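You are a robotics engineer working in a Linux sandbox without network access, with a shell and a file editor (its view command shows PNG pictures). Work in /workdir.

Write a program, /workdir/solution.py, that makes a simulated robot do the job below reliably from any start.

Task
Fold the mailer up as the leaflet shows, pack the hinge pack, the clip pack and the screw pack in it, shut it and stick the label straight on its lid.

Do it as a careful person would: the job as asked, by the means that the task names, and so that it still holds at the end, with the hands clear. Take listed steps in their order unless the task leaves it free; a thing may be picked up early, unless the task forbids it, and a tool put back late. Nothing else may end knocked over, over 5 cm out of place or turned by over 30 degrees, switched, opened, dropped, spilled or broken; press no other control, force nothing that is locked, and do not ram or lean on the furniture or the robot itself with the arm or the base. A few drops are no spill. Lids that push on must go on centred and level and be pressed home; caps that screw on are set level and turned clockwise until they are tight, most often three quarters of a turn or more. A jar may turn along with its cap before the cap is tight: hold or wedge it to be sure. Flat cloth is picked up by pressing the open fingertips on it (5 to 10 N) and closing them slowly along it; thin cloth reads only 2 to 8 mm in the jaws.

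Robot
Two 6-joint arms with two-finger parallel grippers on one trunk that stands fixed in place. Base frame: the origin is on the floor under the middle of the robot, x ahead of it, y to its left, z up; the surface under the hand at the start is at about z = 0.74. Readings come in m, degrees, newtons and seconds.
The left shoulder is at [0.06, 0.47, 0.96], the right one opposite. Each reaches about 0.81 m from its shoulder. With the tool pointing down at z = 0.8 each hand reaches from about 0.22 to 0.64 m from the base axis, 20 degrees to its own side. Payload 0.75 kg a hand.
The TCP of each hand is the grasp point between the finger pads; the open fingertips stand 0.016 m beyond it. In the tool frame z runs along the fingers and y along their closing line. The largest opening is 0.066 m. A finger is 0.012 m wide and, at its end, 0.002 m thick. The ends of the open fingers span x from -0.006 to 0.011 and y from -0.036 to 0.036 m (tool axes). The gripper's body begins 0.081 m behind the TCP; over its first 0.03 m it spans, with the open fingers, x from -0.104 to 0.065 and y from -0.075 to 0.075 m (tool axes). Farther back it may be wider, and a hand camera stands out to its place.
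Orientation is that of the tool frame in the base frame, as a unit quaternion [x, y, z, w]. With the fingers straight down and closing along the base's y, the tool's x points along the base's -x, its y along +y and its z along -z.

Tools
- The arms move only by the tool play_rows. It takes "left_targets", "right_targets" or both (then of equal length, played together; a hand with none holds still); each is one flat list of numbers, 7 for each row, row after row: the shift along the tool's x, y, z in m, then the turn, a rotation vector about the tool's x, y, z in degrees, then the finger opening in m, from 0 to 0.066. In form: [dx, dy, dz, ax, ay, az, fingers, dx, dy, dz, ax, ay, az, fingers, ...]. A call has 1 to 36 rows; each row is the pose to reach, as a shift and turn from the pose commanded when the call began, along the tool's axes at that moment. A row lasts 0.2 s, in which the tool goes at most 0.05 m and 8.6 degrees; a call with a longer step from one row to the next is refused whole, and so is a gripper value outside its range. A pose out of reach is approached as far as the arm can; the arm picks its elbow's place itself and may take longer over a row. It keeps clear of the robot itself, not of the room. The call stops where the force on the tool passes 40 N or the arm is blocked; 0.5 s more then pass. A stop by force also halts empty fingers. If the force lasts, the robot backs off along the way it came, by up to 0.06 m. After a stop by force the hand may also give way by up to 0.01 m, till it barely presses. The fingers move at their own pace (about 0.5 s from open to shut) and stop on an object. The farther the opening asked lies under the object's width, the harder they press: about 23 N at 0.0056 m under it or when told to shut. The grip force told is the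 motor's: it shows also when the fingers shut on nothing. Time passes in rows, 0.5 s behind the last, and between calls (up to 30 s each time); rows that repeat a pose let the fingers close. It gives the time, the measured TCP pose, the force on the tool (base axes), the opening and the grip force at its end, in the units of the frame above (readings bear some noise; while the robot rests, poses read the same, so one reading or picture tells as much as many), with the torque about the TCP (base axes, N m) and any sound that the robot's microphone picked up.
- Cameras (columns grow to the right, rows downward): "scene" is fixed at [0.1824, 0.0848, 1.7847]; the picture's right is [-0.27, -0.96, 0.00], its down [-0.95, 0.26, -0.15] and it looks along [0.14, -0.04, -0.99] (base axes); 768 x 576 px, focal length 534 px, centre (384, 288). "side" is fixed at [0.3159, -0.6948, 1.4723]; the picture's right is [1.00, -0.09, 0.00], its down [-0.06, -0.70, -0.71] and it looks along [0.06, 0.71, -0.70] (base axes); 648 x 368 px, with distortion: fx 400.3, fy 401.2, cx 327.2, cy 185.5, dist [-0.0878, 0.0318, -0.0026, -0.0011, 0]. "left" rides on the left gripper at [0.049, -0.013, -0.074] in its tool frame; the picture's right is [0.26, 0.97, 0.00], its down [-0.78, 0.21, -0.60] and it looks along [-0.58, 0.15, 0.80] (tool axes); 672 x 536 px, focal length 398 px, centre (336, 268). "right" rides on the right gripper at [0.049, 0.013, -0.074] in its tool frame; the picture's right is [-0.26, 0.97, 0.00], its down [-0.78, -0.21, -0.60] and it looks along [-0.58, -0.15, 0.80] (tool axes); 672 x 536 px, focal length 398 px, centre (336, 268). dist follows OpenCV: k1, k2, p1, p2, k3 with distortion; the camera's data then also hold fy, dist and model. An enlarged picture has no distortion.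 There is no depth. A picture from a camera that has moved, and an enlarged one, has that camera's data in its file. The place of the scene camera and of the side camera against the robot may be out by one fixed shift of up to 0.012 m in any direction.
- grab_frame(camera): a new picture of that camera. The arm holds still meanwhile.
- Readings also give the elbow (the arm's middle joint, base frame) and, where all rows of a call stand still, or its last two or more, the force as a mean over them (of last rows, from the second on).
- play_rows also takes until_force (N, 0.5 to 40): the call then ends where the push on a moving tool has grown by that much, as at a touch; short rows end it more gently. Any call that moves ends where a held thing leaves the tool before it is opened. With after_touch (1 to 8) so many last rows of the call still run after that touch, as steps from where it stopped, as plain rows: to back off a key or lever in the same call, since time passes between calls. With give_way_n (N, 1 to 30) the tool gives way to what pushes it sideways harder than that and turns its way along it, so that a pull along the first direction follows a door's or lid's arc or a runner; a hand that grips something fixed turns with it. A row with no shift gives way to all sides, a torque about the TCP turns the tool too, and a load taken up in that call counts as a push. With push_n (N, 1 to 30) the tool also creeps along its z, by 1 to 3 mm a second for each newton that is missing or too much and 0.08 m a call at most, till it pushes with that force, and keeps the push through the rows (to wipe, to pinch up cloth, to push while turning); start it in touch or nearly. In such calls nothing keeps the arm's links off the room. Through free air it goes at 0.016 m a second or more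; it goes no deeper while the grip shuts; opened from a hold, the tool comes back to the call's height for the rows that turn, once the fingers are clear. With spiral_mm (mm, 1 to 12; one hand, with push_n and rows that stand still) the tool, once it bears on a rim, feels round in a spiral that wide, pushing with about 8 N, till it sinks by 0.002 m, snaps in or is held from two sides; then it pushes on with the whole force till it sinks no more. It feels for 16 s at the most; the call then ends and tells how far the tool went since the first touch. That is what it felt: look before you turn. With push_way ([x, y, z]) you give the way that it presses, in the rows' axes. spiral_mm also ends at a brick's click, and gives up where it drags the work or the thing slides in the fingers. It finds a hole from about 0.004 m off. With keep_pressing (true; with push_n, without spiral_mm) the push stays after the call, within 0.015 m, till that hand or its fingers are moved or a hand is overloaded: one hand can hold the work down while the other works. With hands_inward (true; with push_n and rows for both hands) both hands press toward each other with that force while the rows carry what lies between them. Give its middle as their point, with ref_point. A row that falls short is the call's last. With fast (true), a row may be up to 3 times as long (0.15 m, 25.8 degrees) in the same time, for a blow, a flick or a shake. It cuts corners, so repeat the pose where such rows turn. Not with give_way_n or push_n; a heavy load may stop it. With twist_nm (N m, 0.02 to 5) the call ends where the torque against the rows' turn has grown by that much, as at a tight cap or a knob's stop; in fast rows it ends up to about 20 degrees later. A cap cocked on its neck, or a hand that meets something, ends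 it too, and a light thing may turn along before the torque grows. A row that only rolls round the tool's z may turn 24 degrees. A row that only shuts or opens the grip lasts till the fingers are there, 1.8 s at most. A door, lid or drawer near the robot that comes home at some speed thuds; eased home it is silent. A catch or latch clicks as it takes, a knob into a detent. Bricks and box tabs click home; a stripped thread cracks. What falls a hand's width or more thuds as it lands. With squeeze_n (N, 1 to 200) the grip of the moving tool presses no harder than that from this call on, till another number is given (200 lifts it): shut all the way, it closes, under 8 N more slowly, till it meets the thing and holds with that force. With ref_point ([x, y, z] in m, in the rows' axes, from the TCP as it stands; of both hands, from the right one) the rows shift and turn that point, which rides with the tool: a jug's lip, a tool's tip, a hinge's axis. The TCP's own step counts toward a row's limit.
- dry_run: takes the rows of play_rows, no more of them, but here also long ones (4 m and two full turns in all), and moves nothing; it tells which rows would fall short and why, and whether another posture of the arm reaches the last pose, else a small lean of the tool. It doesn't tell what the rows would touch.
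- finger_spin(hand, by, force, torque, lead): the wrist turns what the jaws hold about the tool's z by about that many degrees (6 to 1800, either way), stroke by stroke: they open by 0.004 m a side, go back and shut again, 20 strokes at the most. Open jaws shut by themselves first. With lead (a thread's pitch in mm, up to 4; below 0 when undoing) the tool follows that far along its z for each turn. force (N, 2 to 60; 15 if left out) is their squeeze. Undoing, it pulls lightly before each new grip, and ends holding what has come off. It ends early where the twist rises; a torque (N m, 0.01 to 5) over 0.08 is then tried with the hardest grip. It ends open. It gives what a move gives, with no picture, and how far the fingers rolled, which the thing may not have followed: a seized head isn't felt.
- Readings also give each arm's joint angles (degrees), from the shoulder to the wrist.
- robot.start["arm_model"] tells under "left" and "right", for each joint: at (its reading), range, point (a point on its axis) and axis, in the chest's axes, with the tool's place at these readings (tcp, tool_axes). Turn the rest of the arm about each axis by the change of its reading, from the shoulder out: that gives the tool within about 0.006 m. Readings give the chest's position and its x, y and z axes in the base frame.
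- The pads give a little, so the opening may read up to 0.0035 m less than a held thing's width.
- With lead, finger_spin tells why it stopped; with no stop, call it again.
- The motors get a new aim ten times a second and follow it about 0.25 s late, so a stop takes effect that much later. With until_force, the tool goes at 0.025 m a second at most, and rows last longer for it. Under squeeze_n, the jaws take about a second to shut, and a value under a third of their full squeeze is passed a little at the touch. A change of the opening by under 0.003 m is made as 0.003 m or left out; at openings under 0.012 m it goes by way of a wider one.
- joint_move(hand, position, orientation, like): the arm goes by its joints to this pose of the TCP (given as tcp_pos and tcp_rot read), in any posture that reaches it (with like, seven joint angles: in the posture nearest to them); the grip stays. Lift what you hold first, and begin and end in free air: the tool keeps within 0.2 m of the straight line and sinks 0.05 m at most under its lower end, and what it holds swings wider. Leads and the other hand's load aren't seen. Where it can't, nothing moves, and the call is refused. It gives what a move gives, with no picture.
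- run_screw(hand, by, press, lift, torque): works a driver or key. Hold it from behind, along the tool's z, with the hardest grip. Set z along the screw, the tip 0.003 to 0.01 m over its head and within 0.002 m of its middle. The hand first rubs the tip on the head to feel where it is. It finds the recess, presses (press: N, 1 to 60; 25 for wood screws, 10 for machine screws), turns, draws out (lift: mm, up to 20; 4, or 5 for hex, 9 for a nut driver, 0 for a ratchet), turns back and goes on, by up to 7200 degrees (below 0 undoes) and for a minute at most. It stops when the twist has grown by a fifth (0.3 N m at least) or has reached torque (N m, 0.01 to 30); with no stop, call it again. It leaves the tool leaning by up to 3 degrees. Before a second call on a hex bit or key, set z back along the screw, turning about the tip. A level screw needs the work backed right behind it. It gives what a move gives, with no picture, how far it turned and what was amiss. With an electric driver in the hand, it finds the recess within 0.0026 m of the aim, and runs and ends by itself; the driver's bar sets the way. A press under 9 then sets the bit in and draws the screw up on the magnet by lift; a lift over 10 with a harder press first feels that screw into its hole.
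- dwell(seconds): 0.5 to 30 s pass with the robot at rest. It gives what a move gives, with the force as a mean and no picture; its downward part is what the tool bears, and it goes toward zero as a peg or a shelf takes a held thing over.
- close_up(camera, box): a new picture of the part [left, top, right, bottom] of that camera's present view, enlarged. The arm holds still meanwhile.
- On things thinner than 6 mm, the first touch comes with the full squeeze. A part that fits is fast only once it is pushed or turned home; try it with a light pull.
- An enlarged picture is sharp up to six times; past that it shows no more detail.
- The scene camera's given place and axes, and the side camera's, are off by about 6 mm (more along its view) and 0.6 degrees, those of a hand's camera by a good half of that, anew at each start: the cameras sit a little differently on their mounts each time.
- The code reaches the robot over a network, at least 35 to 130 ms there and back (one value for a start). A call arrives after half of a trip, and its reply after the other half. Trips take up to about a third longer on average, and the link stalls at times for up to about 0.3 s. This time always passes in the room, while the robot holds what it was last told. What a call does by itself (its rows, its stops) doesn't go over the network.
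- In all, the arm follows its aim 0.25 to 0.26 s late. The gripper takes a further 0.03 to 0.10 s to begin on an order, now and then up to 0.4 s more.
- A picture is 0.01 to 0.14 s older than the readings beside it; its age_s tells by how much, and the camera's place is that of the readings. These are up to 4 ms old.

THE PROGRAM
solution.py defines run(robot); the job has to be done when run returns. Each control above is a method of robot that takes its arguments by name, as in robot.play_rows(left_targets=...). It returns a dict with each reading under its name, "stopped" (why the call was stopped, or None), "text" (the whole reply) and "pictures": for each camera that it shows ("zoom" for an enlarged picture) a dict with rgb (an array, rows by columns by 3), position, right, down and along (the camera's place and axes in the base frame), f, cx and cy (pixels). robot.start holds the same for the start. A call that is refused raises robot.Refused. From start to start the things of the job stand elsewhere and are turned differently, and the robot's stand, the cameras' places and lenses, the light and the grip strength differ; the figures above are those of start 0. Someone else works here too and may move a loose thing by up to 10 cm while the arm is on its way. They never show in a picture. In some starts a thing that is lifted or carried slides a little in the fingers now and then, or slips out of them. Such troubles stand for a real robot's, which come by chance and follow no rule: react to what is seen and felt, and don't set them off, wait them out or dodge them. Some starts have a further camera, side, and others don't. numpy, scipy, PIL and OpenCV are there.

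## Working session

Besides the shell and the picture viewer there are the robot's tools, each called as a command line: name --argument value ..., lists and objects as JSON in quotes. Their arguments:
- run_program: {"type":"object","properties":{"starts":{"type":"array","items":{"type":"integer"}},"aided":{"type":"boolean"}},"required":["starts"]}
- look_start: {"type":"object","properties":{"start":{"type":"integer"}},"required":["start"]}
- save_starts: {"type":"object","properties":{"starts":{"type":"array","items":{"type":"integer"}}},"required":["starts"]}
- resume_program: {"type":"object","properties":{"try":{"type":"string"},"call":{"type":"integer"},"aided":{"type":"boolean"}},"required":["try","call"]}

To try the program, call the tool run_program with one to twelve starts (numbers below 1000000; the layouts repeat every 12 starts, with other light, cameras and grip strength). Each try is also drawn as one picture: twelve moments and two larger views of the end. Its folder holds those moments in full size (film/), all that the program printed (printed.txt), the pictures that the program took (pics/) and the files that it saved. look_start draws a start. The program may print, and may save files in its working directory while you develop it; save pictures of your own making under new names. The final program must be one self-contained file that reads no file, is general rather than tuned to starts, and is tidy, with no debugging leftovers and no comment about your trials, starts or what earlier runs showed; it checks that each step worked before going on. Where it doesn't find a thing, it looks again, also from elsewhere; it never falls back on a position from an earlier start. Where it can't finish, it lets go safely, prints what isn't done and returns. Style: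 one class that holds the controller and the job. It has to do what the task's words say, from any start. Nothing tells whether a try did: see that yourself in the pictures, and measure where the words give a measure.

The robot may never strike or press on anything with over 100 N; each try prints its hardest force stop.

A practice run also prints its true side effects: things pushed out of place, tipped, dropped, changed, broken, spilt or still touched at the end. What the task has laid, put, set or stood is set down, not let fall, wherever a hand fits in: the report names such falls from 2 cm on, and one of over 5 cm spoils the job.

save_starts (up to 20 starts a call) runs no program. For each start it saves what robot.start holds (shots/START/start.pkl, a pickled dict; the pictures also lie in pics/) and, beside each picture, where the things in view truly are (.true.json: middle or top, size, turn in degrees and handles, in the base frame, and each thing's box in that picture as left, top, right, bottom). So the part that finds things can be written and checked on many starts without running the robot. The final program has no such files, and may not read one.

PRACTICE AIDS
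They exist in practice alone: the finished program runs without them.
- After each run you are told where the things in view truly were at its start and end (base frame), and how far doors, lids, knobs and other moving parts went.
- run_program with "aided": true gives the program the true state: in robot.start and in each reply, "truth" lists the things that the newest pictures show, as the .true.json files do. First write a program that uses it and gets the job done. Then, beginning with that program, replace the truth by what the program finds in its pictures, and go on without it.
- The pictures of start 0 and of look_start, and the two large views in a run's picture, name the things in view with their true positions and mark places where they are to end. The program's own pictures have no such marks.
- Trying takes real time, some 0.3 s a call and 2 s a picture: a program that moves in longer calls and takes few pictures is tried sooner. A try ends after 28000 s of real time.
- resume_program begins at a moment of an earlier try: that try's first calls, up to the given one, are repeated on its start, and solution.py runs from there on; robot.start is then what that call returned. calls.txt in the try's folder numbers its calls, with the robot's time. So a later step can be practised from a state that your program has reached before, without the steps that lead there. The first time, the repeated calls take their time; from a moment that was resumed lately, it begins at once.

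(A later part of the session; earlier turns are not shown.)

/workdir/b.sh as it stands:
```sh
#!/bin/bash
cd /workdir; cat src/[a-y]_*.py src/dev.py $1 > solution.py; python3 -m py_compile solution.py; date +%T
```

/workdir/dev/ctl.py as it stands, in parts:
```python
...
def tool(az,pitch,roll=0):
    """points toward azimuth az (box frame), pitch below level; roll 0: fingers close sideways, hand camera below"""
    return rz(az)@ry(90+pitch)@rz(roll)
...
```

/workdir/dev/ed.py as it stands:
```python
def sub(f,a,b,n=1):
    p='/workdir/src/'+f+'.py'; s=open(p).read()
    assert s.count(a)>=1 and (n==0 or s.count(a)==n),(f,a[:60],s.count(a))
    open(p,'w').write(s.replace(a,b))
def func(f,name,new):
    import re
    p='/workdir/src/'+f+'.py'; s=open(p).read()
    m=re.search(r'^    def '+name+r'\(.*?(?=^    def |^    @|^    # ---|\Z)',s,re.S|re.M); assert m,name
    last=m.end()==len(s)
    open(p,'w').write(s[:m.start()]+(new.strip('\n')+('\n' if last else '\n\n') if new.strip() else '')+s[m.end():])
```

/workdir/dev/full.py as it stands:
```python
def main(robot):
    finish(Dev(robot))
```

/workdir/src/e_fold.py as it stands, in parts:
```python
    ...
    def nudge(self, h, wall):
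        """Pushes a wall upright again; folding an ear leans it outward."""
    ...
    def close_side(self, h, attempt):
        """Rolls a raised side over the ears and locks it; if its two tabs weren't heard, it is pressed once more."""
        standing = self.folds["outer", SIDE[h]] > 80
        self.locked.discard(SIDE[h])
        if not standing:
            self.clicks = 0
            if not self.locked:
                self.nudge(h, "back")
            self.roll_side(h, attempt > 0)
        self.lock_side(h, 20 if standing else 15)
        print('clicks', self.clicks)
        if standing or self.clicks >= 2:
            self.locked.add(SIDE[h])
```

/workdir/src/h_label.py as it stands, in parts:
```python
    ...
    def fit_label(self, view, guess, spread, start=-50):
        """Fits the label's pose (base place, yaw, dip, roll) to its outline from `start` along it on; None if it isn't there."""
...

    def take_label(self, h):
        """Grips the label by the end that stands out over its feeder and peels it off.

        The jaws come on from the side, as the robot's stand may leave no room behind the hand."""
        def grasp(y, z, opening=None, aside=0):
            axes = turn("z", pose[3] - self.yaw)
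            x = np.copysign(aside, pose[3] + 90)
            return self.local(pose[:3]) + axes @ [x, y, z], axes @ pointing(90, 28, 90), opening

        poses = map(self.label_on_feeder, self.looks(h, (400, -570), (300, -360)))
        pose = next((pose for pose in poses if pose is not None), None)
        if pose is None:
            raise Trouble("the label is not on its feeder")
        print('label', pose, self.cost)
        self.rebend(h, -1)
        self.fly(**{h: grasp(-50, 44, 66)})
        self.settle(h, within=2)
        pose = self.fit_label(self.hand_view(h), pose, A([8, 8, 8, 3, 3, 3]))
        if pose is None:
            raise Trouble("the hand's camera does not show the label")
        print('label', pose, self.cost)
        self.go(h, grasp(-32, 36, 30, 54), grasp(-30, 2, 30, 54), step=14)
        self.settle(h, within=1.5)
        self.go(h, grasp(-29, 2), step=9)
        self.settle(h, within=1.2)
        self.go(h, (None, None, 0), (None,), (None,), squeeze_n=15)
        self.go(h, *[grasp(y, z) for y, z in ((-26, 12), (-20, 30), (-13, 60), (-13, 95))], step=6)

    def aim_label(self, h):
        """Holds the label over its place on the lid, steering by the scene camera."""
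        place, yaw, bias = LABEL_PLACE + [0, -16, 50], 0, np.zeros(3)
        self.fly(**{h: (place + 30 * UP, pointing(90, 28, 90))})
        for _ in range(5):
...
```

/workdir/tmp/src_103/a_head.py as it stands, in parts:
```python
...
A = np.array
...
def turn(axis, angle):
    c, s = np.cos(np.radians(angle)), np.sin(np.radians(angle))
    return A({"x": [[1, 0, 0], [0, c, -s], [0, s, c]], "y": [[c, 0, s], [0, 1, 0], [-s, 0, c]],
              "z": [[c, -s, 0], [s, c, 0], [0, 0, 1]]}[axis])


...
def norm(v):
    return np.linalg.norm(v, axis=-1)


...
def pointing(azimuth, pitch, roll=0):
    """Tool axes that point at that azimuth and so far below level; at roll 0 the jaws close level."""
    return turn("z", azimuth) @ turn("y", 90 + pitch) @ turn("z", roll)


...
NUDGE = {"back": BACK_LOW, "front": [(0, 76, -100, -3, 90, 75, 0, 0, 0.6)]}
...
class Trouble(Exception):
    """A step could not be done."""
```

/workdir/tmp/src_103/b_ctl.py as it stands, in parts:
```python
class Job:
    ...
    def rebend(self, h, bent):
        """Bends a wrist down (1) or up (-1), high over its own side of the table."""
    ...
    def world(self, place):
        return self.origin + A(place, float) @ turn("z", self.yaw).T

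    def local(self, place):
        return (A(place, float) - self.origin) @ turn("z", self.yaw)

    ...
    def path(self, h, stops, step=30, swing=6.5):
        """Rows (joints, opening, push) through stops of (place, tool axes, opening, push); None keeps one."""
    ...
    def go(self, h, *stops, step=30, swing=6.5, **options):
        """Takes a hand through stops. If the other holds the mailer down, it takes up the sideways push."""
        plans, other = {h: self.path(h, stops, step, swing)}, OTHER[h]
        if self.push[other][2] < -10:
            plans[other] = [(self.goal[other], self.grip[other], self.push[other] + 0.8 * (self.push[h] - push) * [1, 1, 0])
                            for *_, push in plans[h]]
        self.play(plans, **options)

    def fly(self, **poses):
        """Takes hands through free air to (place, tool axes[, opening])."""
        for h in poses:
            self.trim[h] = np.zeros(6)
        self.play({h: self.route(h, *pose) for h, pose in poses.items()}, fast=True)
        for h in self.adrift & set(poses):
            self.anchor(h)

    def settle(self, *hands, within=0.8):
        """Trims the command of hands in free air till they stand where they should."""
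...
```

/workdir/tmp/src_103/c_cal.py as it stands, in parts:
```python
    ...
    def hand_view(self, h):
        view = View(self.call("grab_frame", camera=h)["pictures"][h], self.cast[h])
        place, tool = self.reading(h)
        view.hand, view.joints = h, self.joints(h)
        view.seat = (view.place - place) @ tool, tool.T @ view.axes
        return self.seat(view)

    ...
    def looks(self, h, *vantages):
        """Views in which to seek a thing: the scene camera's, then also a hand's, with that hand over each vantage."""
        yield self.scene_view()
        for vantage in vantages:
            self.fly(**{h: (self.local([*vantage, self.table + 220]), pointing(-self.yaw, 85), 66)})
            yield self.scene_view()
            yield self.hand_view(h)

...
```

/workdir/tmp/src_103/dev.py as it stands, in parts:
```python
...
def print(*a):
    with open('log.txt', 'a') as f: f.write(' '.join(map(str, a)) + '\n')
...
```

```bash
cd /workdir && python3 - <<'E'
import sys
sys.path.insert(0,'dev')
from ed import *
sub('e_fold','''            if not self.locked:
                self.nudge(h, "back")
''','''            for wall in () if self.locked else NUDGE:
                self.nudge(h, wall)
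''')
func('h_label','take_label','''
    def take_label(self, h):
        """Grips the label by the end that stands out over its feeder and peels it off.

        The jaws come on from the inner side, and more steeply where the wrist would else meet the arm's own foot."""
        def grasp(x, y, z, opening=None):
            axes = turn("z", pose[3] - self.yaw)
            return self.local(pose[:3]) + axes @ [x, y, z], axes @ pointing(90, pitch, 90), opening

        poses = map(self.label_on_feeder, self.looks(h, (400, -570), (300, -360)))
        pose = next((pose for pose in poses if pose is not None), None)
        if pose is None:
            raise Trouble("the label is not on its feeder")
        for pitch in range(28, 53, 4):
            wrists = [self.world(place - 216 * tool[:, 2]) for place, tool, _ in (grasp(-25, -50, 0), grasp(0, -29, 0))]
            if norm(A(wrists)[:, :2] - [60, -470]).min() > 128:
                break
        print('label', pose, self.cost, pitch)
        self.rebend(h, -1)
        self.fly(**{h: grasp(-25, -50, 44, 66)})
        self.settle(h, within=2)
        pose = self.fit_label(self.hand_view(h), pose, A([8, 8, 8, 3, 3, 3]))
        if pose is None:
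            raise Trouble("the hand's camera does not show the label")
        print('label', pose, self.cost)
        self.go(h, grasp(-54, -32, 36, 30), grasp(-54, -30, 2), step=14)
        self.settle(h, within=1.5)
        self.go(h, grasp(0, -29, 2), step=9)
        self.settle(h, within=1.2)
        self.go(h, (None, None, 0), (None,), (None,), squeeze_n=15)
        self.go(h, *[grasp(0, y, z) for y, z in ((-26, 12), (-20, 30), (-13, 60), (-13, 95))], step=6)
''')
E
./r.sh 'left inner wall'; for s in 36 37 38 39 40 41 42 43 44 45 46 47; do echo "$s $(grep ' fit ' runs/103_start$s/log.txt | tail -1 | cut -c1-50) $(grep -iE 'calib|resid|rms' runs/103_start$s/log.txt | tail -1 | cut -c1-120)"; done; head -30 runs/103_start36/log.txt | grep -v '^~' | cut -c1-200; cat src/c_cal.py
```

```text
18:56:24
36      fit 0.914 [374.2 -14. ] -85.0 front=89 back=8 
37      fit 0.996 [399.1  39.3] -91.1 front=90 back=9 
38      fit 0.987 [394.7  42.5] -87.7 front=90 back=9 
39      fit 0.997 [383.1  41.9] -86.3 front=90 back=9 
40      fit 0.986 [388.5  39.7] -85.9 front=90 back=9 
41      fit 0.993 [380.1  39.5] -89.9 front=90 back=8 
42      fit 0.982 [390.1  37.9] -86.2 front=90 back=9 
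43      fit 0.996 [384.9  36.1] -84.8 front=90 back=9 
44      fit 0.99 [396.2  43. ] -88.1 front=90 back=90 
45      fit 0.994 [394.1  38.3] -88.1 front=90 back=9 
46      fit 0.986 [388.5  46.9] -85.0 front=90 back=8 
47      fit 0.997 [389.4  39.9] -88.0 front=90 back=9 
blank [  0.95 336.    64.   282.  ]
blank [  0.95 336.    64.   282.  ]
blank [  0.95 344.   -12.   273.  ]
blank [  0.95 344.   -12.   273.  ]
locate hinge pack (array([277.17, 343.55, 739.43]), np.float64(37.89537173983095), array([70, 42, 17])) 8.230268657825413
locate clip pack (array([575.34, 275.45, 739.43]), np.float64(74.88627380737769), array([70, 36, 17])) 11.03646884504102
locate screw pack (array([396.47, 308.17, 739.43]), np.float64(16.224789074038092), array([55, 36, 17])) 12.044808661286206
===== raising the lid 0 131 138.0
== checkpoint raising_the_lid0 call 131 t=138.0
    # ------------------------------------------------------------------ cameras and calibration
    def scene_view(self, middle=None, width=None):
        """A picture of the scene camera; with a middle (base frame), enlarged to that width there."""
        if middle is None:
            view = View(self.call("grab_frame", camera="scene")["pictures"]["scene"], self.cast["scene"])
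        else:
            size = A(self.scene.rgb.shape[1::-1])
            half = size / 2 * min(1, width * self.scene.f / norm(middle - self.scene.place) / size[0])
            at = np.clip(self.scene.pixel(middle), half, size - half)
            box = [int(v) for v in (*(at - half), *(at + half))]
            view = View(self.call("close_up", camera="scene", box=box)["pictures"]["zoom"], self.cast["scene"])
        view.told = view.place, view.axes
        view.place, view.axes = view.place + self.scene_fix[:3], rotation(self.scene_fix[3:]) @ view.axes
        return view

    def hand_view(self, h):
        view = View(self.call("grab_frame", camera=h)["pictures"][h], self.cast[h])
        place, tool = self.reading(h)
        view.hand, view.joints = h, self.joints(h)
        view.seat = (view.place - place) @ tool, tool.T @ view.axes
        return self.seat(view)

    def seat(self, view, own=False):
        """Puts a hand camera where it truly is, in the base frame or in that of its own fingertips."""
        place, tool = (np.zeros(3), np.eye(3)) if own else self.true_pose(view.hand, view.joints)
        mount = self.mount[view.hand]
        view.place, view.axes = place + tool @ (view.seat[0] + mount[:3]), tool @ rotation(mount[3:]) @ view.seat[1]
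        return view

    def looks(self, h, *vantages):
        """Views in which to seek a thing: the scene camera's, then also a hand's, with that hand over each vantage."""
        yield self.scene_view()
        for vantage in vantages:
            self.fly(**{h: (self.local([*vantage, self.table + 220]), pointing(-self.yaw, 85), 66)})
            yield self.scene_view()
            yield self.hand_view(h)

    def plan_view(self, view, height, pitch=3.0):
        """The picture as a map of a level plane; gives it with the base coordinates of its pixels."""
        grid = np.stack([*np.meshgrid(np.arange(100, 800, pitch), np.arange(-600, 650, pitch), indexing="ij")], -1)
        at = view.pixel(np.dstack([grid, np.full(grid.shape[:2], height)])).astype(np.float32) - 0.5
        return cv2.remap(view.soft, at[..., 0], at[..., 1], cv2.INTER_LINEAR), grid

    def colour_cast(self, view):
        """The tint that light and camera give to the grey table, which is the least warm thing about the work place."""
        colours, grid = self.plan_view(view, self.table, 6.0)
        colours = colours[(abs(grid - [430, 0]) < [170, 520]).all(-1) & (colours.min(2) > 30)]
        tints = colours / colours.mean(1, keepdims=True)
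        coolest = tints[np.argsort(tints[:, 0] - tints[:, 2])[:len(tints) // 2]]
        return np.median(coolest, 0) if len(coolest) else 1

    @staticmethod
    def cardness(rgb):
        """From 0 to 1: how much a colour looks like brown card."""
        r, g, b = np.moveaxis(rgb, -1, 0)
        warmth, hue = (r - b) / (r + b + 10), (g - b) / (np.maximum(r - b, 0) + 3)
        return np.clip((warmth - 0.08) / 0.08, 0, 1) * (warmth < 0.62) * (hue > 0.25) * (hue < 1.0)

    def seek_blank(self, view):
        """Seeks the flat blank anywhere on the table; gives its frame as (x, y, yaw), or None."""
        colours, grid = self.plan_view(view, self.table + 3, 4.0)
        card = cv2.copyMakeBorder(self.cardness(colours).astype(np.float32) - 0.5, *[72] * 4, cv2.BORDER_CONSTANT, value=-0.5)
        best = (-1,)
        for yaw in range(0, 360, 3):
            shape = np.zeros((145, 145), np.uint8)
            corners = (OUTLINE @ turn("z", yaw)[:2, :2].T / 4 + 72)[:, ::-1]
            cv2.fillPoly(shape, [np.round(corners * 16).astype(np.int32)], 1, shift=4)
            pattern = 2.0 * shape - cv2.dilate(shape, np.ones((9, 9), np.uint8))
            _, score, _, (j, i) = cv2.minMaxLoc(cv2.matchTemplate(card, pattern.astype(np.float32), cv2.TM_CCORR))
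            best = max(best, (2 * score / abs(pattern).sum(), *grid[i, j], yaw))
        print('blank', np.round(best, 2))
        return A(best[1:]) if best[0] > 0.55 else None

    def blank_marks(self, view, frame, table, reach, hidden=None):
        """Edge points of the flat blank as a picture shows them: which, at what pixel, normal and weight."""
        axes = turn("z", frame[2])
        points, outward = EDGE @ axes.T + [frame[0], frame[1], table], EDGE_OUT @ axes.T
        brown = view.soft[..., 0] - view.soft[..., 2]
        at, normal, fall = view.edges(brown, points, np.cross([0, 0, 1], outward), outward, reach, hidden)
        good = (fall > 0.25 * np.percentile(brown, 85)) & ((points - view.place) @ view.axes[:, 2] > 20)
        good &= ~EDGE_SLOT | (reach <= 8)
        facing = ((view.place - points) * outward).sum(1) / norm(view.place - points) > 0.15
        return good, at[good], normal[good], np.where(facing, 0.3, 1.0)[good]

    @staticmethod
    def blank_misfit(view, frame, table, marks):
        good, at, normal, weight = marks
        points = EDGE[good] @ turn("z", frame[2]).T + [frame[0], frame[1], table]
        return weight * ((view.pixel(points) - at) * normal).sum(1)

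    def find_blank(self):
        """Sets the mailer's frame from the scene camera's view of the flat blank; gives that view."""
        self.park(*HANDS)
        frames = map(self.seek_blank, self.looks("left", (400, 570), (260, 200), (260, 0)))
        frame = next((frame for frame in frames if frame is not None), None)
        if frame is None:
            raise Trouble("the blank is not to be seen")
        self.park(*HANDS)
        view = self.scene_view(A([*frame[:2], self.table]) + turn("z", frame[2]) @ [0, 50, 0], 660)
        for reach in (16, 8, 4, 3):
            marks = self.blank_marks(view, frame, self.table, reach)
            frame = least_squares(lambda x: self.blank_misfit(view, x, self.table, marks), frame,
                                  loss="cauchy", f_scale=reach / 6).x
        self.origin, self.yaw = A([*frame[:2], self.table]), wrap(frame[2])
        return view

    @staticmethod
    def finger_points(opening, back):
        """Corners of both fingers so far behind their ends: [finger, inner or outer, -x or +x side]."""
        half, thick, slope_in, slope_out, slope_low, slope_high = FINGER
        back = A(back, float)[:, None, None, None]
        x = A([-half, half]) + back * A([-slope_low, slope_high])
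        y = A([-1, 1])[:, None, None] * (opening / 2 + A([[0], [thick]]) + back * A([[slope_in], [slope_out]]))
        return np.stack(np.broadcast_arrays(x, y, -back), -1)

    def finger_edges(self, opening):
        """Points, directions and outward ways of the fingers' outline as their own camera sees it."""
        c = self.finger_points(opening, np.r_[0, np.linspace(3, 28, 12)])
        points, along, outward = [], [], []
        for k in (0, 1):
            for line, out in ((c[1:, k, 1, 1], c[1:, k, 1, 1] - c[1:, k, 0, 0]),
                              (c[1:, k, 0, 0], c[1:, k, 0, 0] - c[1:, k, 1, 1]),
                              (np.linspace(*c[0, k, 0], 12)[2:-2], A([[0, 1 - 2 * k, 1.0]] * 8))):
                points += [line]
                along += [np.gradient(line, axis=0)]
                outward += [0.1 * out]
        return map(np.vstack, (points, along, outward))

    def finger_mask(self, view, margin):
        """The part of a hand camera's picture that its open fingers hide."""
        mask = np.zeros(view.rgb.shape[:2], np.uint8)
        self.seat(view, own=True)
        corners = self.finger_points(66, [0, 55])
        for k in (0, 1):
            hull = cv2.convexHull(view.pixel(corners[:, k].reshape(-1, 3)).clip(-9999, 9999).astype(np.int32))
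            cv2.fillConvexPoly(mask, hull, 1)
        self.seat(view)
        return cv2.dilate(mask, np.ones((2 * margin + 1,) * 2, np.uint8))

    def finger_marks(self, views, reach):
        view = self.seat(views[0], own=True)
        dark = -np.mean([v.soft[..., 0] for v in views], 0)
        at, normal, fall = view.edges(dark, *self.finger_edges(66), reach)
        return at, normal * (fall > 8)[:, None]

    def finger_misfit(self, view, marks):
        points = next(self.finger_edges(66))
        return ((self.seat(view, own=True).pixel(points) - marks[0]) * marks[1]).sum(1)

    def survey(self):
        """Pictures of the blank by both hand cameras."""
        views = []
        for h in HANDS:
            for pose in SURVEY:
                place, tool = posed(h, pose[3:], *pose[:3])
                self.fly(**{h: (self.local([*HOME, TABLE] + turn("z", -90) @ place), turn("z", -90 - self.yaw) @ tool, 66)})
                self.call("dwell", seconds=0.5)
                views.append(self.hand_view(h))
            self.park(h)
        return views

    def fit_mount(self, views):
        """Fits a hand camera's place to the outline of its fingers; gives their edge marks."""
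        h = views[0].hand

        def misfit(mount):
            self.mount[h] = mount
            return np.r_[self.finger_misfit(views[0], marks), mount / ARM_SPREAD[15:]]

        for reach in (30, 15, 6, 3):
            marks = self.finger_marks(views, reach)
            self.mount[h] = least_squares(misfit, self.mount[h], loss="cauchy", f_scale=max(1, reach / 6)).x
        return self.finger_marks(views, 3)

    def calibrate(self, views):
        """Fits the errors of the arms, the camera mounts and the blank's frame to the hand cameras' pictures."""
        own = {h: [v for v in views if v.hand == h] for h in HANDS}
        fingers = {h: self.fit_mount(own[h]) for h in HANDS}
        hidden = {h: self.finger_mask(own[h][0], 7) for h in HANDS}
        spread = np.r_[12, 12, 1, 1.5, ARM_SPREAD, ARM_SPREAD]
        prior = np.r_[self.origin[:2], self.yaw, TABLE, np.zeros(42)]
        x = np.concatenate([prior[:4]] + [part[h] for h in HANDS for part in (self.zero, self.shift, self.wrist, self.mount)])

        def adopt(x):
            for h, errors in zip(HANDS, x[4:].reshape(2, -1)):
                self.zero[h], self.shift[h], self.wrist[h], self.mount[h] = np.split(errors, [6, 9, 15])

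        def misfits(x):
            adopt(x)
            return ([3 * self.finger_misfit(own[h][0], fingers[h]) for h in HANDS]
                    + [self.blank_misfit(self.seat(v), x[:3], x[3], m) for v, m in zip(views, marks)])

        for reach in (60, 40, 24, 14, 8, 5, 4):
            adopt(x)
            marks = [self.blank_marks(self.seat(v), x[:3], x[3], reach, hidden[v.hand]) for v in views]
            scale, leeway = max(reach / 5, 1), spread * (1 if reach < 20 else np.r_[[1] * 4, [*[1] * 6, *[0.2] * 9, *[1] * 6] * 2])
            for _ in range(4):
                error = np.concatenate(misfits(x))
                slope = A([(np.concatenate(misfits(x + 0.01 * e)) - error) / 0.01 for e in np.eye(len(x))]).T
                weight = 1 / (1 + (error / scale) ** 2) / (4 * scale) ** 2
                x = x - np.linalg.solve(slope.T * weight @ slope + np.diag(leeway ** -2.0),
                                        slope.T @ (weight * error) + (x - prior) / leeway ** 2)
        self.fit_error = [abs(e) for e in misfits(x)[2:]]
        self.table, self.origin, self.yaw = x[3], x[[0, 1, 3]], wrap(x[2])
        return all(sum((e < 2).sum() for e, v in zip(self.fit_error, views) if v.hand == h) > 400 for h in HANDS)

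    def fix_scene(self, view):
        """Shifts and turns the scene camera so that it sees the blank where the hands do."""
        frame, (place, axes), x = [*self.origin[:2], self.yaw], view.told, self.scene_fix

        def misfit(x):
            view.place, view.axes = place + x[:3], rotation(x[3:]) @ axes
            return np.r_[self.blank_misfit(view, frame, self.table, marks), 4 * x / [8, 8, 9, 0.5, 0.5, 0.5]]

        for reach in (45, 20, 8, 4, 3):
            marks = self.blank_marks(view, frame, self.table, reach)
            x = least_squares(misfit, x, loss="soft_l1", f_scale=max(1, reach / 6)).x
            misfit(x)
        self.scene_fix = x
```

resume_program --try "103_start36" --call 332 --aided true

```text
start 36: the program ran to its end; ended at 624 s after 51 calls; force stops 0; side effects: none; picture: runs/106_start36/film.png
truly, at the start (base frame, m): mailer middle [0.317, 0.055, 0.741], turned -78.0 degrees; hinge pack middle [0.272, 0.342, 0.748], turned -142.0 degrees; mailer inside top [0.321, 0.055, 0.743], turned -78.0 degrees; clip pack middle [0.572, 0.273, 0.748], turned -105.0 degrees; screw pack middle [0.392, 0.306, 0.748], turned 17.0 degrees; label middle [0.461, -0.352, 0.815], turned -79.0 degrees; mailer left lid wing middle [0.454, 0.193, 0.741], turned to 0.0 degrees (shut 90.0, open 0.0); mailer left back ear middle [0.371, 0.187, 0.741], turned to 0.0 degrees (shut 90.0, open 0.0); mailer left inner wall middle [0.278, 0.238, 0.741], turned to 0.0 degrees (shut 90.0, open 0.0); mailer right front ear middle [0.263, -0.078, 0.741], turned to -0.0 degrees (shut 90.0, open 0.0); mailer right outer wall middle [0.343, -0.069, 0.741], turned to -0.0 degrees (shut 90.0, open 0.0); mailer left wall top middle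 [0.284, 0.208, 0.741], turned to 0.0 degrees (shut 90.0, open 0.0); mailer front wall middle [0.238, 0.038, 0.741], turned to 0.0 degrees (shut 90.0, open 0.0); mailer right wall top middle [0.35, -0.099, 0.741], turned to 0.0 degrees (shut 90.0, open 0.0); mailer left outer wall middle [0.291, 0.178, 0.741], turned to -0.0 degrees (shut 90.0, open 0.0); mailer right inner wall middle [0.356, -0.129, 0.741], turned to 0.0 degrees (shut 90.0, open 0.0)
truly, at the end (base frame, m): mailer middle [0.375, -0.022, 0.741], turned -86.0 degrees; hinge pack middle [0.272, 0.342, 0.748], turned -142.0 degrees; mailer inside top [0.379, -0.021, 0.743], turned -86.0 degrees; clip pack middle [0.572, 0.273, 0.748], turned -105.0 degrees; screw pack middle [0.392, 0.306, 0.748], turned 17.0 degrees; label middle [0.461, -0.352, 0.815], turned -79.0 degrees; label feeder middle [0.501, -0.344, 0.777], turned -79.0 degrees; mailer right inner wall middle [0.388, -0.208, 0.742], turned to 0.0 degrees (shut 90.0, open 0.0); mailer right front ear middle [0.323, -0.143, 0.767], turned to -13.4 degrees (shut 90.0, open 0.0); mailer right lid wing middle [0.44, -0.124, 0.85], turned to 0.1 degrees (shut 90.0, open 0.0); mailer right wall top middle [0.386, -0.178, 0.742], turned to -0.0 degrees (shut 90.0, open 0.0); mailer left lid wing middle [0.423, 0.089, 0.85], turned to 5.8 degrees (shut 90.0, open 0.0); mailer right outer wall middle [0.384, -0.147, 0.742], turned to 0.1 degrees (shut 90.0, open 0.0); mailer right back ear middle [0.443, -0.135, 0.767], turned to -11.3 degrees (shut 90.0, open 0.0); mailer left wall top middle [0.368, 0.073, 0.797], turned to 80.6 degrees (shut 90.0, open 0.0); mailer left outer wall middle [0.368, 0.077, 0.769], turned to 89.5 degrees (shut 90.0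, open 0.0)
truly, parts that move: mailer left lid wing turns from 90 (shut) to 0 (open) degrees: 0 at the start, -0.8 to 10 on the way, 5.8 at the end; mailer left back ear turns from 90 (shut) to 0 (open) degrees: 0 at the start, 0 to 94.7 on the way, 89.4 at the end; mailer left inner wall turns from 90 (shut) to 0 (open) degrees: 0 at the start, 0 to 107.9 on the way, 98.6 at the end; mailer right front ear turns from 90 (shut) to 0 (open) degrees: -0 at the start, -13.4 to -0 on the way, -13.4 at the end; mailer right outer wall turns from 90 (shut) to 0 (open) degrees: -0 at the start, -0 to 0.1 on the way, 0.1 at the end; mailer left wall top turns from 90 (shut) to 0 (open) degrees: 0 at the start, 0 to 98 on the way, 80.6 at the end; mailer front wall turns from 90 (shut) to 0 (open) degrees: 0 at the start, 0 to 92.5 on the way, 87.9 at the end; mailer right wall top turns from 90 (shut) to 0 (open) degrees: 0 at the start, 0 to 0 on the way, -0 at the end
```

resume_program --try "103_start38" --call 706 --aided false

```text
start 38: the program ran to its end; ended at 1450 s after 100 calls; force stops 0; side effects: none; picture: runs/107_start38/film.png
truly, at the start (base frame, m): mailer middle [0.362, 0.025, 0.741], turned -60.0 degrees; hinge pack middle [0.578, 0.421, 0.748], turned 56.0 degrees; mailer inside top [0.366, 0.027, 0.743], turned -60.0 degrees; clip pack middle [0.495, 0.289, 0.748], turned 142.0 degrees; screw pack middle [0.389, 0.27, 0.748], turned 108.0 degrees; label middle [0.368, -0.345, 0.815], turned -82.0 degrees; mailer right front ear middle [0.352, -0.118, 0.741], turned to -0.0 degrees (shut 90.0, open 0.0); mailer front wall middle [0.292, -0.016, 0.741], turned to 0.0 degrees (shut 90.0, open 0.0); mailer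 right outer wall middle [0.425, -0.084, 0.741], turned to -0.0 degrees (shut 90.0, open 0.0); mailer right wall top middle [0.44, -0.111, 0.741], turned to 0.0 degrees (shut 90.0, open 0.0); mailer right inner wall middle [0.456, -0.137, 0.741], turned to 0.0 degrees (shut 90.0, open 0.0); mailer right back ear middle [0.491, -0.038, 0.741], turned to 0.0 degrees (shut 90.0, open 0.0); mailer left back ear middle [0.373, 0.168, 0.741], turned to 0.0 degrees (shut 90.0, open 0.0); mailer back wall middle [0.433, 0.066, 0.741], turned to -0.0 degrees (shut 90.0, open 0.0); mailer left inner wall middle [0.269, 0.187, 0.741], turned to 0.0 degrees (shut 90.0, open 0.0); mailer left lid wing middle [0.45, 0.199, 0.741], turned to 0.0 degrees (shut 90.0, open 0.0)
truly, at the end (base frame, m): mailer middle [0.392, 0.041, 0.741], turned -89.0 degrees; label middle [0.392, 0.02, 0.796], turned -89.0 degrees; label feeder middle [0.408, -0.34, 0.777], turned -82.0 degrees; mailer left wall top middle [0.39, 0.136, 0.796], turned to 93.7 degrees (shut 90.0, open 0.0); mailer left front ear middle [0.359, 0.135, 0.768], turned to 89.5 degrees (shut 90.0, open 0.0); mailer left outer wall middle [0.39, 0.14, 0.769], turned to 89.5 degrees (shut 90.0, open 0.0); mailer left inner wall middle [0.39, 0.132, 0.769], turned to 85.5 degrees (shut 90.0, open 0.0); mailer left lid wing middle [0.391, 0.125, 0.774], turned to 97.3 degrees (shut 90.0, open 0.0); mailer right wall top middle [0.394, -0.054, 0.796], turned to 94.3 degrees (shut 90.0, open 0.0); mailer right front ear middle [0.363, -0.055, 0.768], turned to 89.5 degrees (shut 90.0, open 0.0); mailer right outer wall middle [0.394, -0.057, 0.769], turned to 89.5 degrees (shut 90.0, open 0.0); mailer lid middle [0.392, 0.041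, 0.794], turned to 91.5 degrees (shut 90.0, open 0.0); mailer front wall middle [0.338, 0.04, 0.769], turned to 89.4 degrees (shut 90.0, open 0.0); mailer right inner wall middle [0.394, -0.05, 0.769], turned to 85.0 degrees (shut 90.0, open 0.0); mailer tuck flap middle [0.341, 0.04, 0.768], turned to 88.0 degrees (shut 90.0, open 0.0); mailer right lid wing middle [0.394, -0.042, 0.775], turned to 102.6 degrees (shut 90.0, open 0.0)
truly, parts that move: mailer right front ear turns from 90 (shut) to 0 (open) degrees: -0 at the start, -0 to 89.5 on the way, 89.5 at the end; mailer front wall turns from 90 (shut) to 0 (open) degrees: 0 at the start, 0 to 89.4 on the way, 89.4 at the end; mailer right outer wall turns from 90 (shut) to 0 (open) degrees: -0 at the start, -0 to 89.6 on the way, 89.5 at the end; mailer right wall top turns from 90 (shut) to 0 (open) degrees: 0 at the start, 0 to 94.9 on the way, 94.3 at the end; mailer right inner wall turns from 90 (shut) to 0 (open) degrees: 0 at the start, 0 to 85.4 on the way, 85 at the end; mailer right back ear turns from 90 (shut) to 0 (open) degrees: 0 at the start, 0 to 0 on the way, 0 at the end; mailer left back ear turns from 90 (shut) to 0 (open) degrees: 0 at the start, 0 to 0 on the way, 0 at the end; mailer back wall turns from 90 (shut) to 0 (open) degrees: -0 at the start, -0 to 91.3 on the way, 91 at the end
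```

```bash
cd /workdir && for s in 36 37 38 39 40 41 42 43 44 45 46 47; do echo "$s: $(grep -E ' fit |=====|^held' runs/103_start$s/log.txt | sed -n '/front wall 0/,/left side wall 0/p' | sed -E 's/===== the ([a-z]+ [a-z]+) ([0-9]).*/|\1\2/; s/ *fit ([0-9.]+) \[.*\] ([-0-9.]+) front=([0-9]+) back=([0-9]+).*/(\2 f\3 b\4)/; s/^held.*err=(\[[^]]*\]).*/h/' | tr '\n' ' ' | sed 's/ h / /g; s/ h / /g')"; done; for s in 37 38 39 40 42 43 44 45 46 47; do echo "$s: $(grep -E ' fit |=====' runs/103_start$s/log.txt | sed -n '/tuck flap 0/,/the label 0/p' | sed -E 's/===== (the )?([a-z]+ [a-z]+)[a-z ]* ([0-9]).*/|\2\3/; s/ *fit ([0-9.]+) \[(.*)\] ([-0-9.]+) front=([0-9]+) back=([0-9]+)(.*)/(\1 \3\6)/' | tr '\n' ' ')"; done
```

```text
36: |front wall0 (-86.4 f4 b45) (-87.5 f89 b45) |back wall0 (-84.8 f88 b87) |left ears0 (-83.9 f89 b86) ===== the left side wall 0 283 455.4 
37: |front wall0 (-91.6 f4 b45) (-92.4 f91 b44) |back wall0 (-90.9 f91 b88) |left ears0 (-89.9 f92 b86) ===== the left side wall 0 282 480.4 
38: |front wall0 (-88.4 f5 b45) (-89.0 f92 b45) |back wall0 (-86.0 f92 b85) |left ears0 (-85.0 f92 b84) ===== the left side wall 0 287 481.8 
39: |front wall0 (-88.8 f2 b45) (-88.9 f90 b45) |back wall0 (-87.5 f90 b88) |left ears0 (-87.9 f90 b87) ===== the left side wall 0 294 492.1 
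40: |front wall0 (-89.9 f5 b45) (-90.7 f92 b44) |back wall0 (-85.6 f85 b83) (-85.5 f91 b80) |back wall1 (-84.1 f89 b90) |left ears0 (-88.4 f89 b87) (-87.9 f92 b89) ===== the left side wall 0 372 622.7 
41: |front wall0 (-88.0 f2 b44) (-88.1 f93 b44) |back wall0 (-86.3 f93 b88) |left ears0 (-85.2 f94 b87) ===== the left side wall 0 340 562.7 
42: |front wall0 (-88.7 f4 b44) (-89.1 f91 b44) |back wall0 (-87.6 f91 b87) |left ears0 (-86.8 f92 b87) ===== the left side wall 0 314 549.8 
43: |front wall0 (-89.1 f3 b43) (-89.5 f91 b44) |back wall0 (-88.8 f91 b87) |left ears0 (-88.5 f91 b86) ===== the left side wall 0 276 467.4 
44: |front wall0 (-90.5 f4 b45) (-91.1 f91 b45) |back wall0 (-86.2 f86 b82) (-86.1 f91 b79) |back wall1 (-85.4 f91 b77) (-84.6 f89 b90) |left ears0 (-83.4 f91 b89) ===== the left side wall 0 330 559.4 
45: |front wall0 (-90.4 f3 b44) (-90.8 f90 b44) |back wall0 (-88.7 f90 b89) |left ears0 (-87.8 f91 b88) ===== the left side wall 0 298 501.4 
46: |front wall0 (-90.6 f5 b45) (-90.8 f93 b44) |back wall0 (-88.6 f93 b87) |left ears0 (-88.1 f93 b86) ===== the left side wall 0 358 560.8 
47: |front wall0 (-87.8 f3 b46) (-88.5 f91 b46) |back wall0 (-86.7 f91 b87) |left ears0 (-85.9 f92 b86) ===== the left side wall 0 298 482.0 
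37: |tuck flap0 (0.99 -91.4) (0.853 -91.4 tuck=62) |left wing0 (0.997 -91.3 wingL=97) |right wing0 (0.993 -91.1 wingR=102) |shutting the0 (0.993 -91.3 lid=13) (0.988 -91.4 lid=86) (0.996 -91.3) |the label0 
38: |tuck flap0 (0.99 -88.2) (0.813 -88.1 tuck=65) |left wing0 (0.994 -88.2 wingL=99) |right wing0 (0.994 -88.1 wingR=105) |shutting the0 (0.982 -83.6 lid=26) (0.988 -83.5 lid=85) (0.983 -83.6) |the label0 
39: |tuck flap0 (0.994 -87.9) (0.854 -87.9 tuck=64) |left wing0 (0.993 -87.8 wingL=100) |right wing0 (0.997 -87.8 wingR=105) |shutting the0 (0.991 -86.2 lid=9) (0.988 -86.4 lid=86) (0.997 -86.2) |the label0 
40: |tuck flap0 (0.99 -88.9) (0.88 -88.7 tuck=61) |left wing0 (0.976 -89.0 wingL=95) |right wing0 (0.987 -88.8 wingR=105) |shutting the0 (0.789 -86.0 lid=13) (0.979 -85.8 lid=87) (0.986 -85.9) |the label0 
42: |tuck flap0 (0.972 -88.4) (0.887 -88.6 tuck=65) |left wing0 (0.989 -88.4 wingL=97) |right wing0 (0.986 -88.2 wingR=103) |shutting the0 (0.981 -85.5 lid=41) (0.996 -85.6 lid=86) (0.988 -85.5) |the label0 
43: |tuck flap0 (0.997 -88.7) (0.92 -89.1 tuck=64) |left wing0 (0.993 -88.9 wingL=98) |right wing0 (0.996 -89.9 wingR=33) |right wing1 (0.993 -89.8 wingR=96) |shutting the0 (0.973 -85.6 lid=64) (0.992 -85.8 lid=86) (0.993 -85.6) |the label0 
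44: |tuck flap0 (0.987 -87.9) (0.857 -87.9 tuck=62) |left wing0 (0.985 -87.8 wingL=97) |right wing0 (0.987 -87.8 wingR=102) |shutting the0 (0.982 -83.8 lid=141) (0.988 -84.1 lid=86) (0.993 -83.8) |the label0 
45: |tuck flap0 (0.983 -90.0) (0.881 -89.8 tuck=59) |left wing0 (0.99 -90.0 wingL=100) |right wing0 (0.985 -90.0 wingR=104) |shutting the0 (0.986 -88.1 lid=19) (0.984 -88.2 lid=86) (0.98 -88.3) |the label0 
46: |tuck flap0 (0.99 -88.9) (0.837 -89.1 tuck=67) |left wing0 (0.985 -88.9 wingL=103) |right wing0 (0.988 -88.8 wingR=98) |shutting the0 (0.846 -84.8 lid=56) (0.967 -84.8 lid=86) (0.98 -84.8) |the label0 
47: |tuck flap0 (0.974 -89.4) (0.833 -89.8 tuck=66) |left wing0 (0.977 -89.3 wingL=103) |right wing0 (0.979 -89.3 wingR=98) |shutting the0 (0.99 -88.3 lid=17) (0.988 -88.4 lid=86) (0.997 -88.3) |the label0 
```

View /workdir/runs/103_start40/film.png

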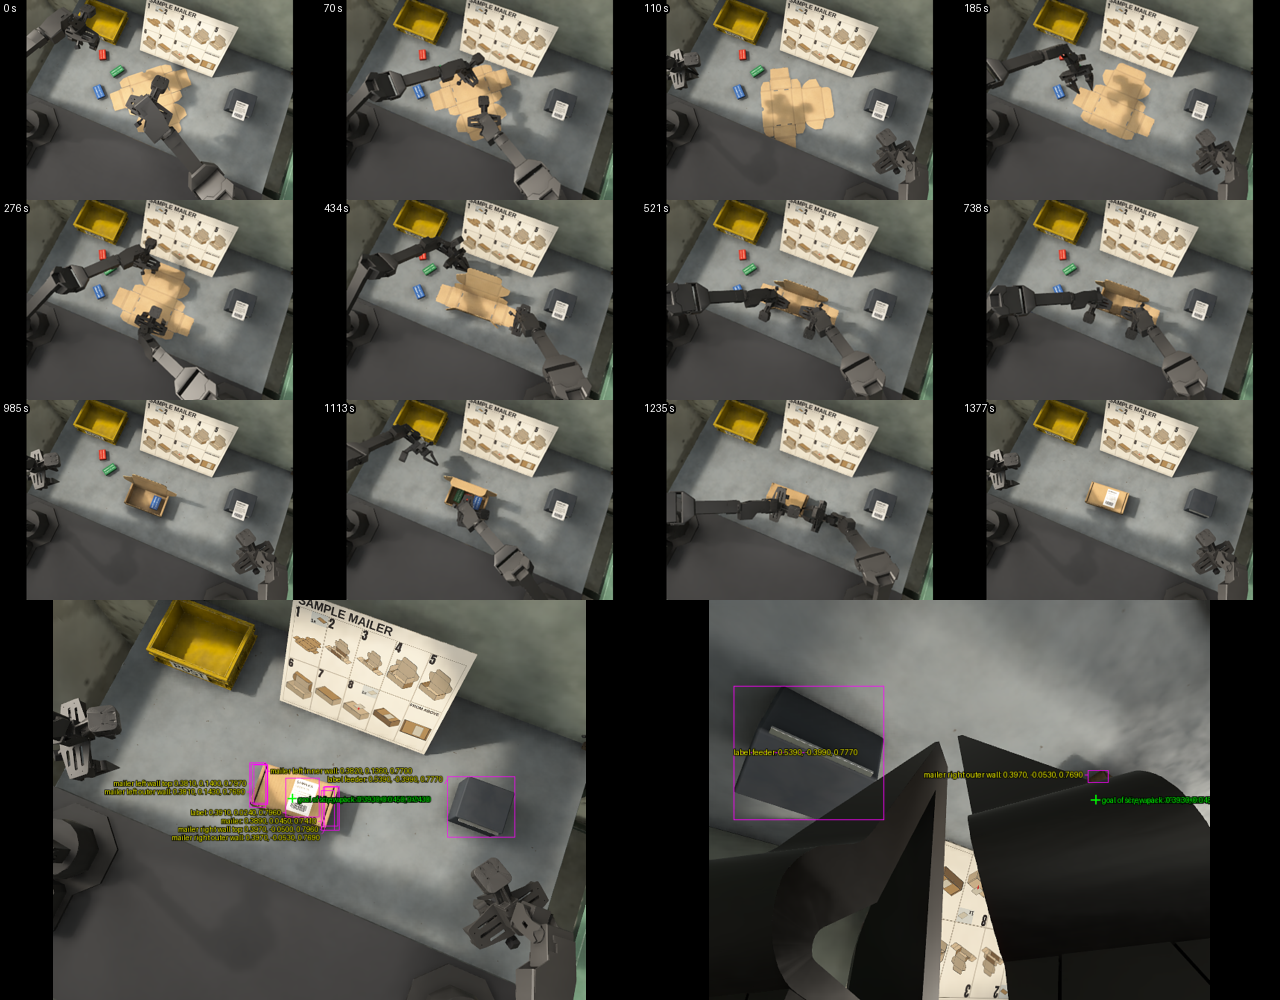

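```bash
cd /workdir && ./b.sh dev/full.py && rm -rf tmp/src_108 && cp -r src tmp/src_108
```

```text
19:03:16
```

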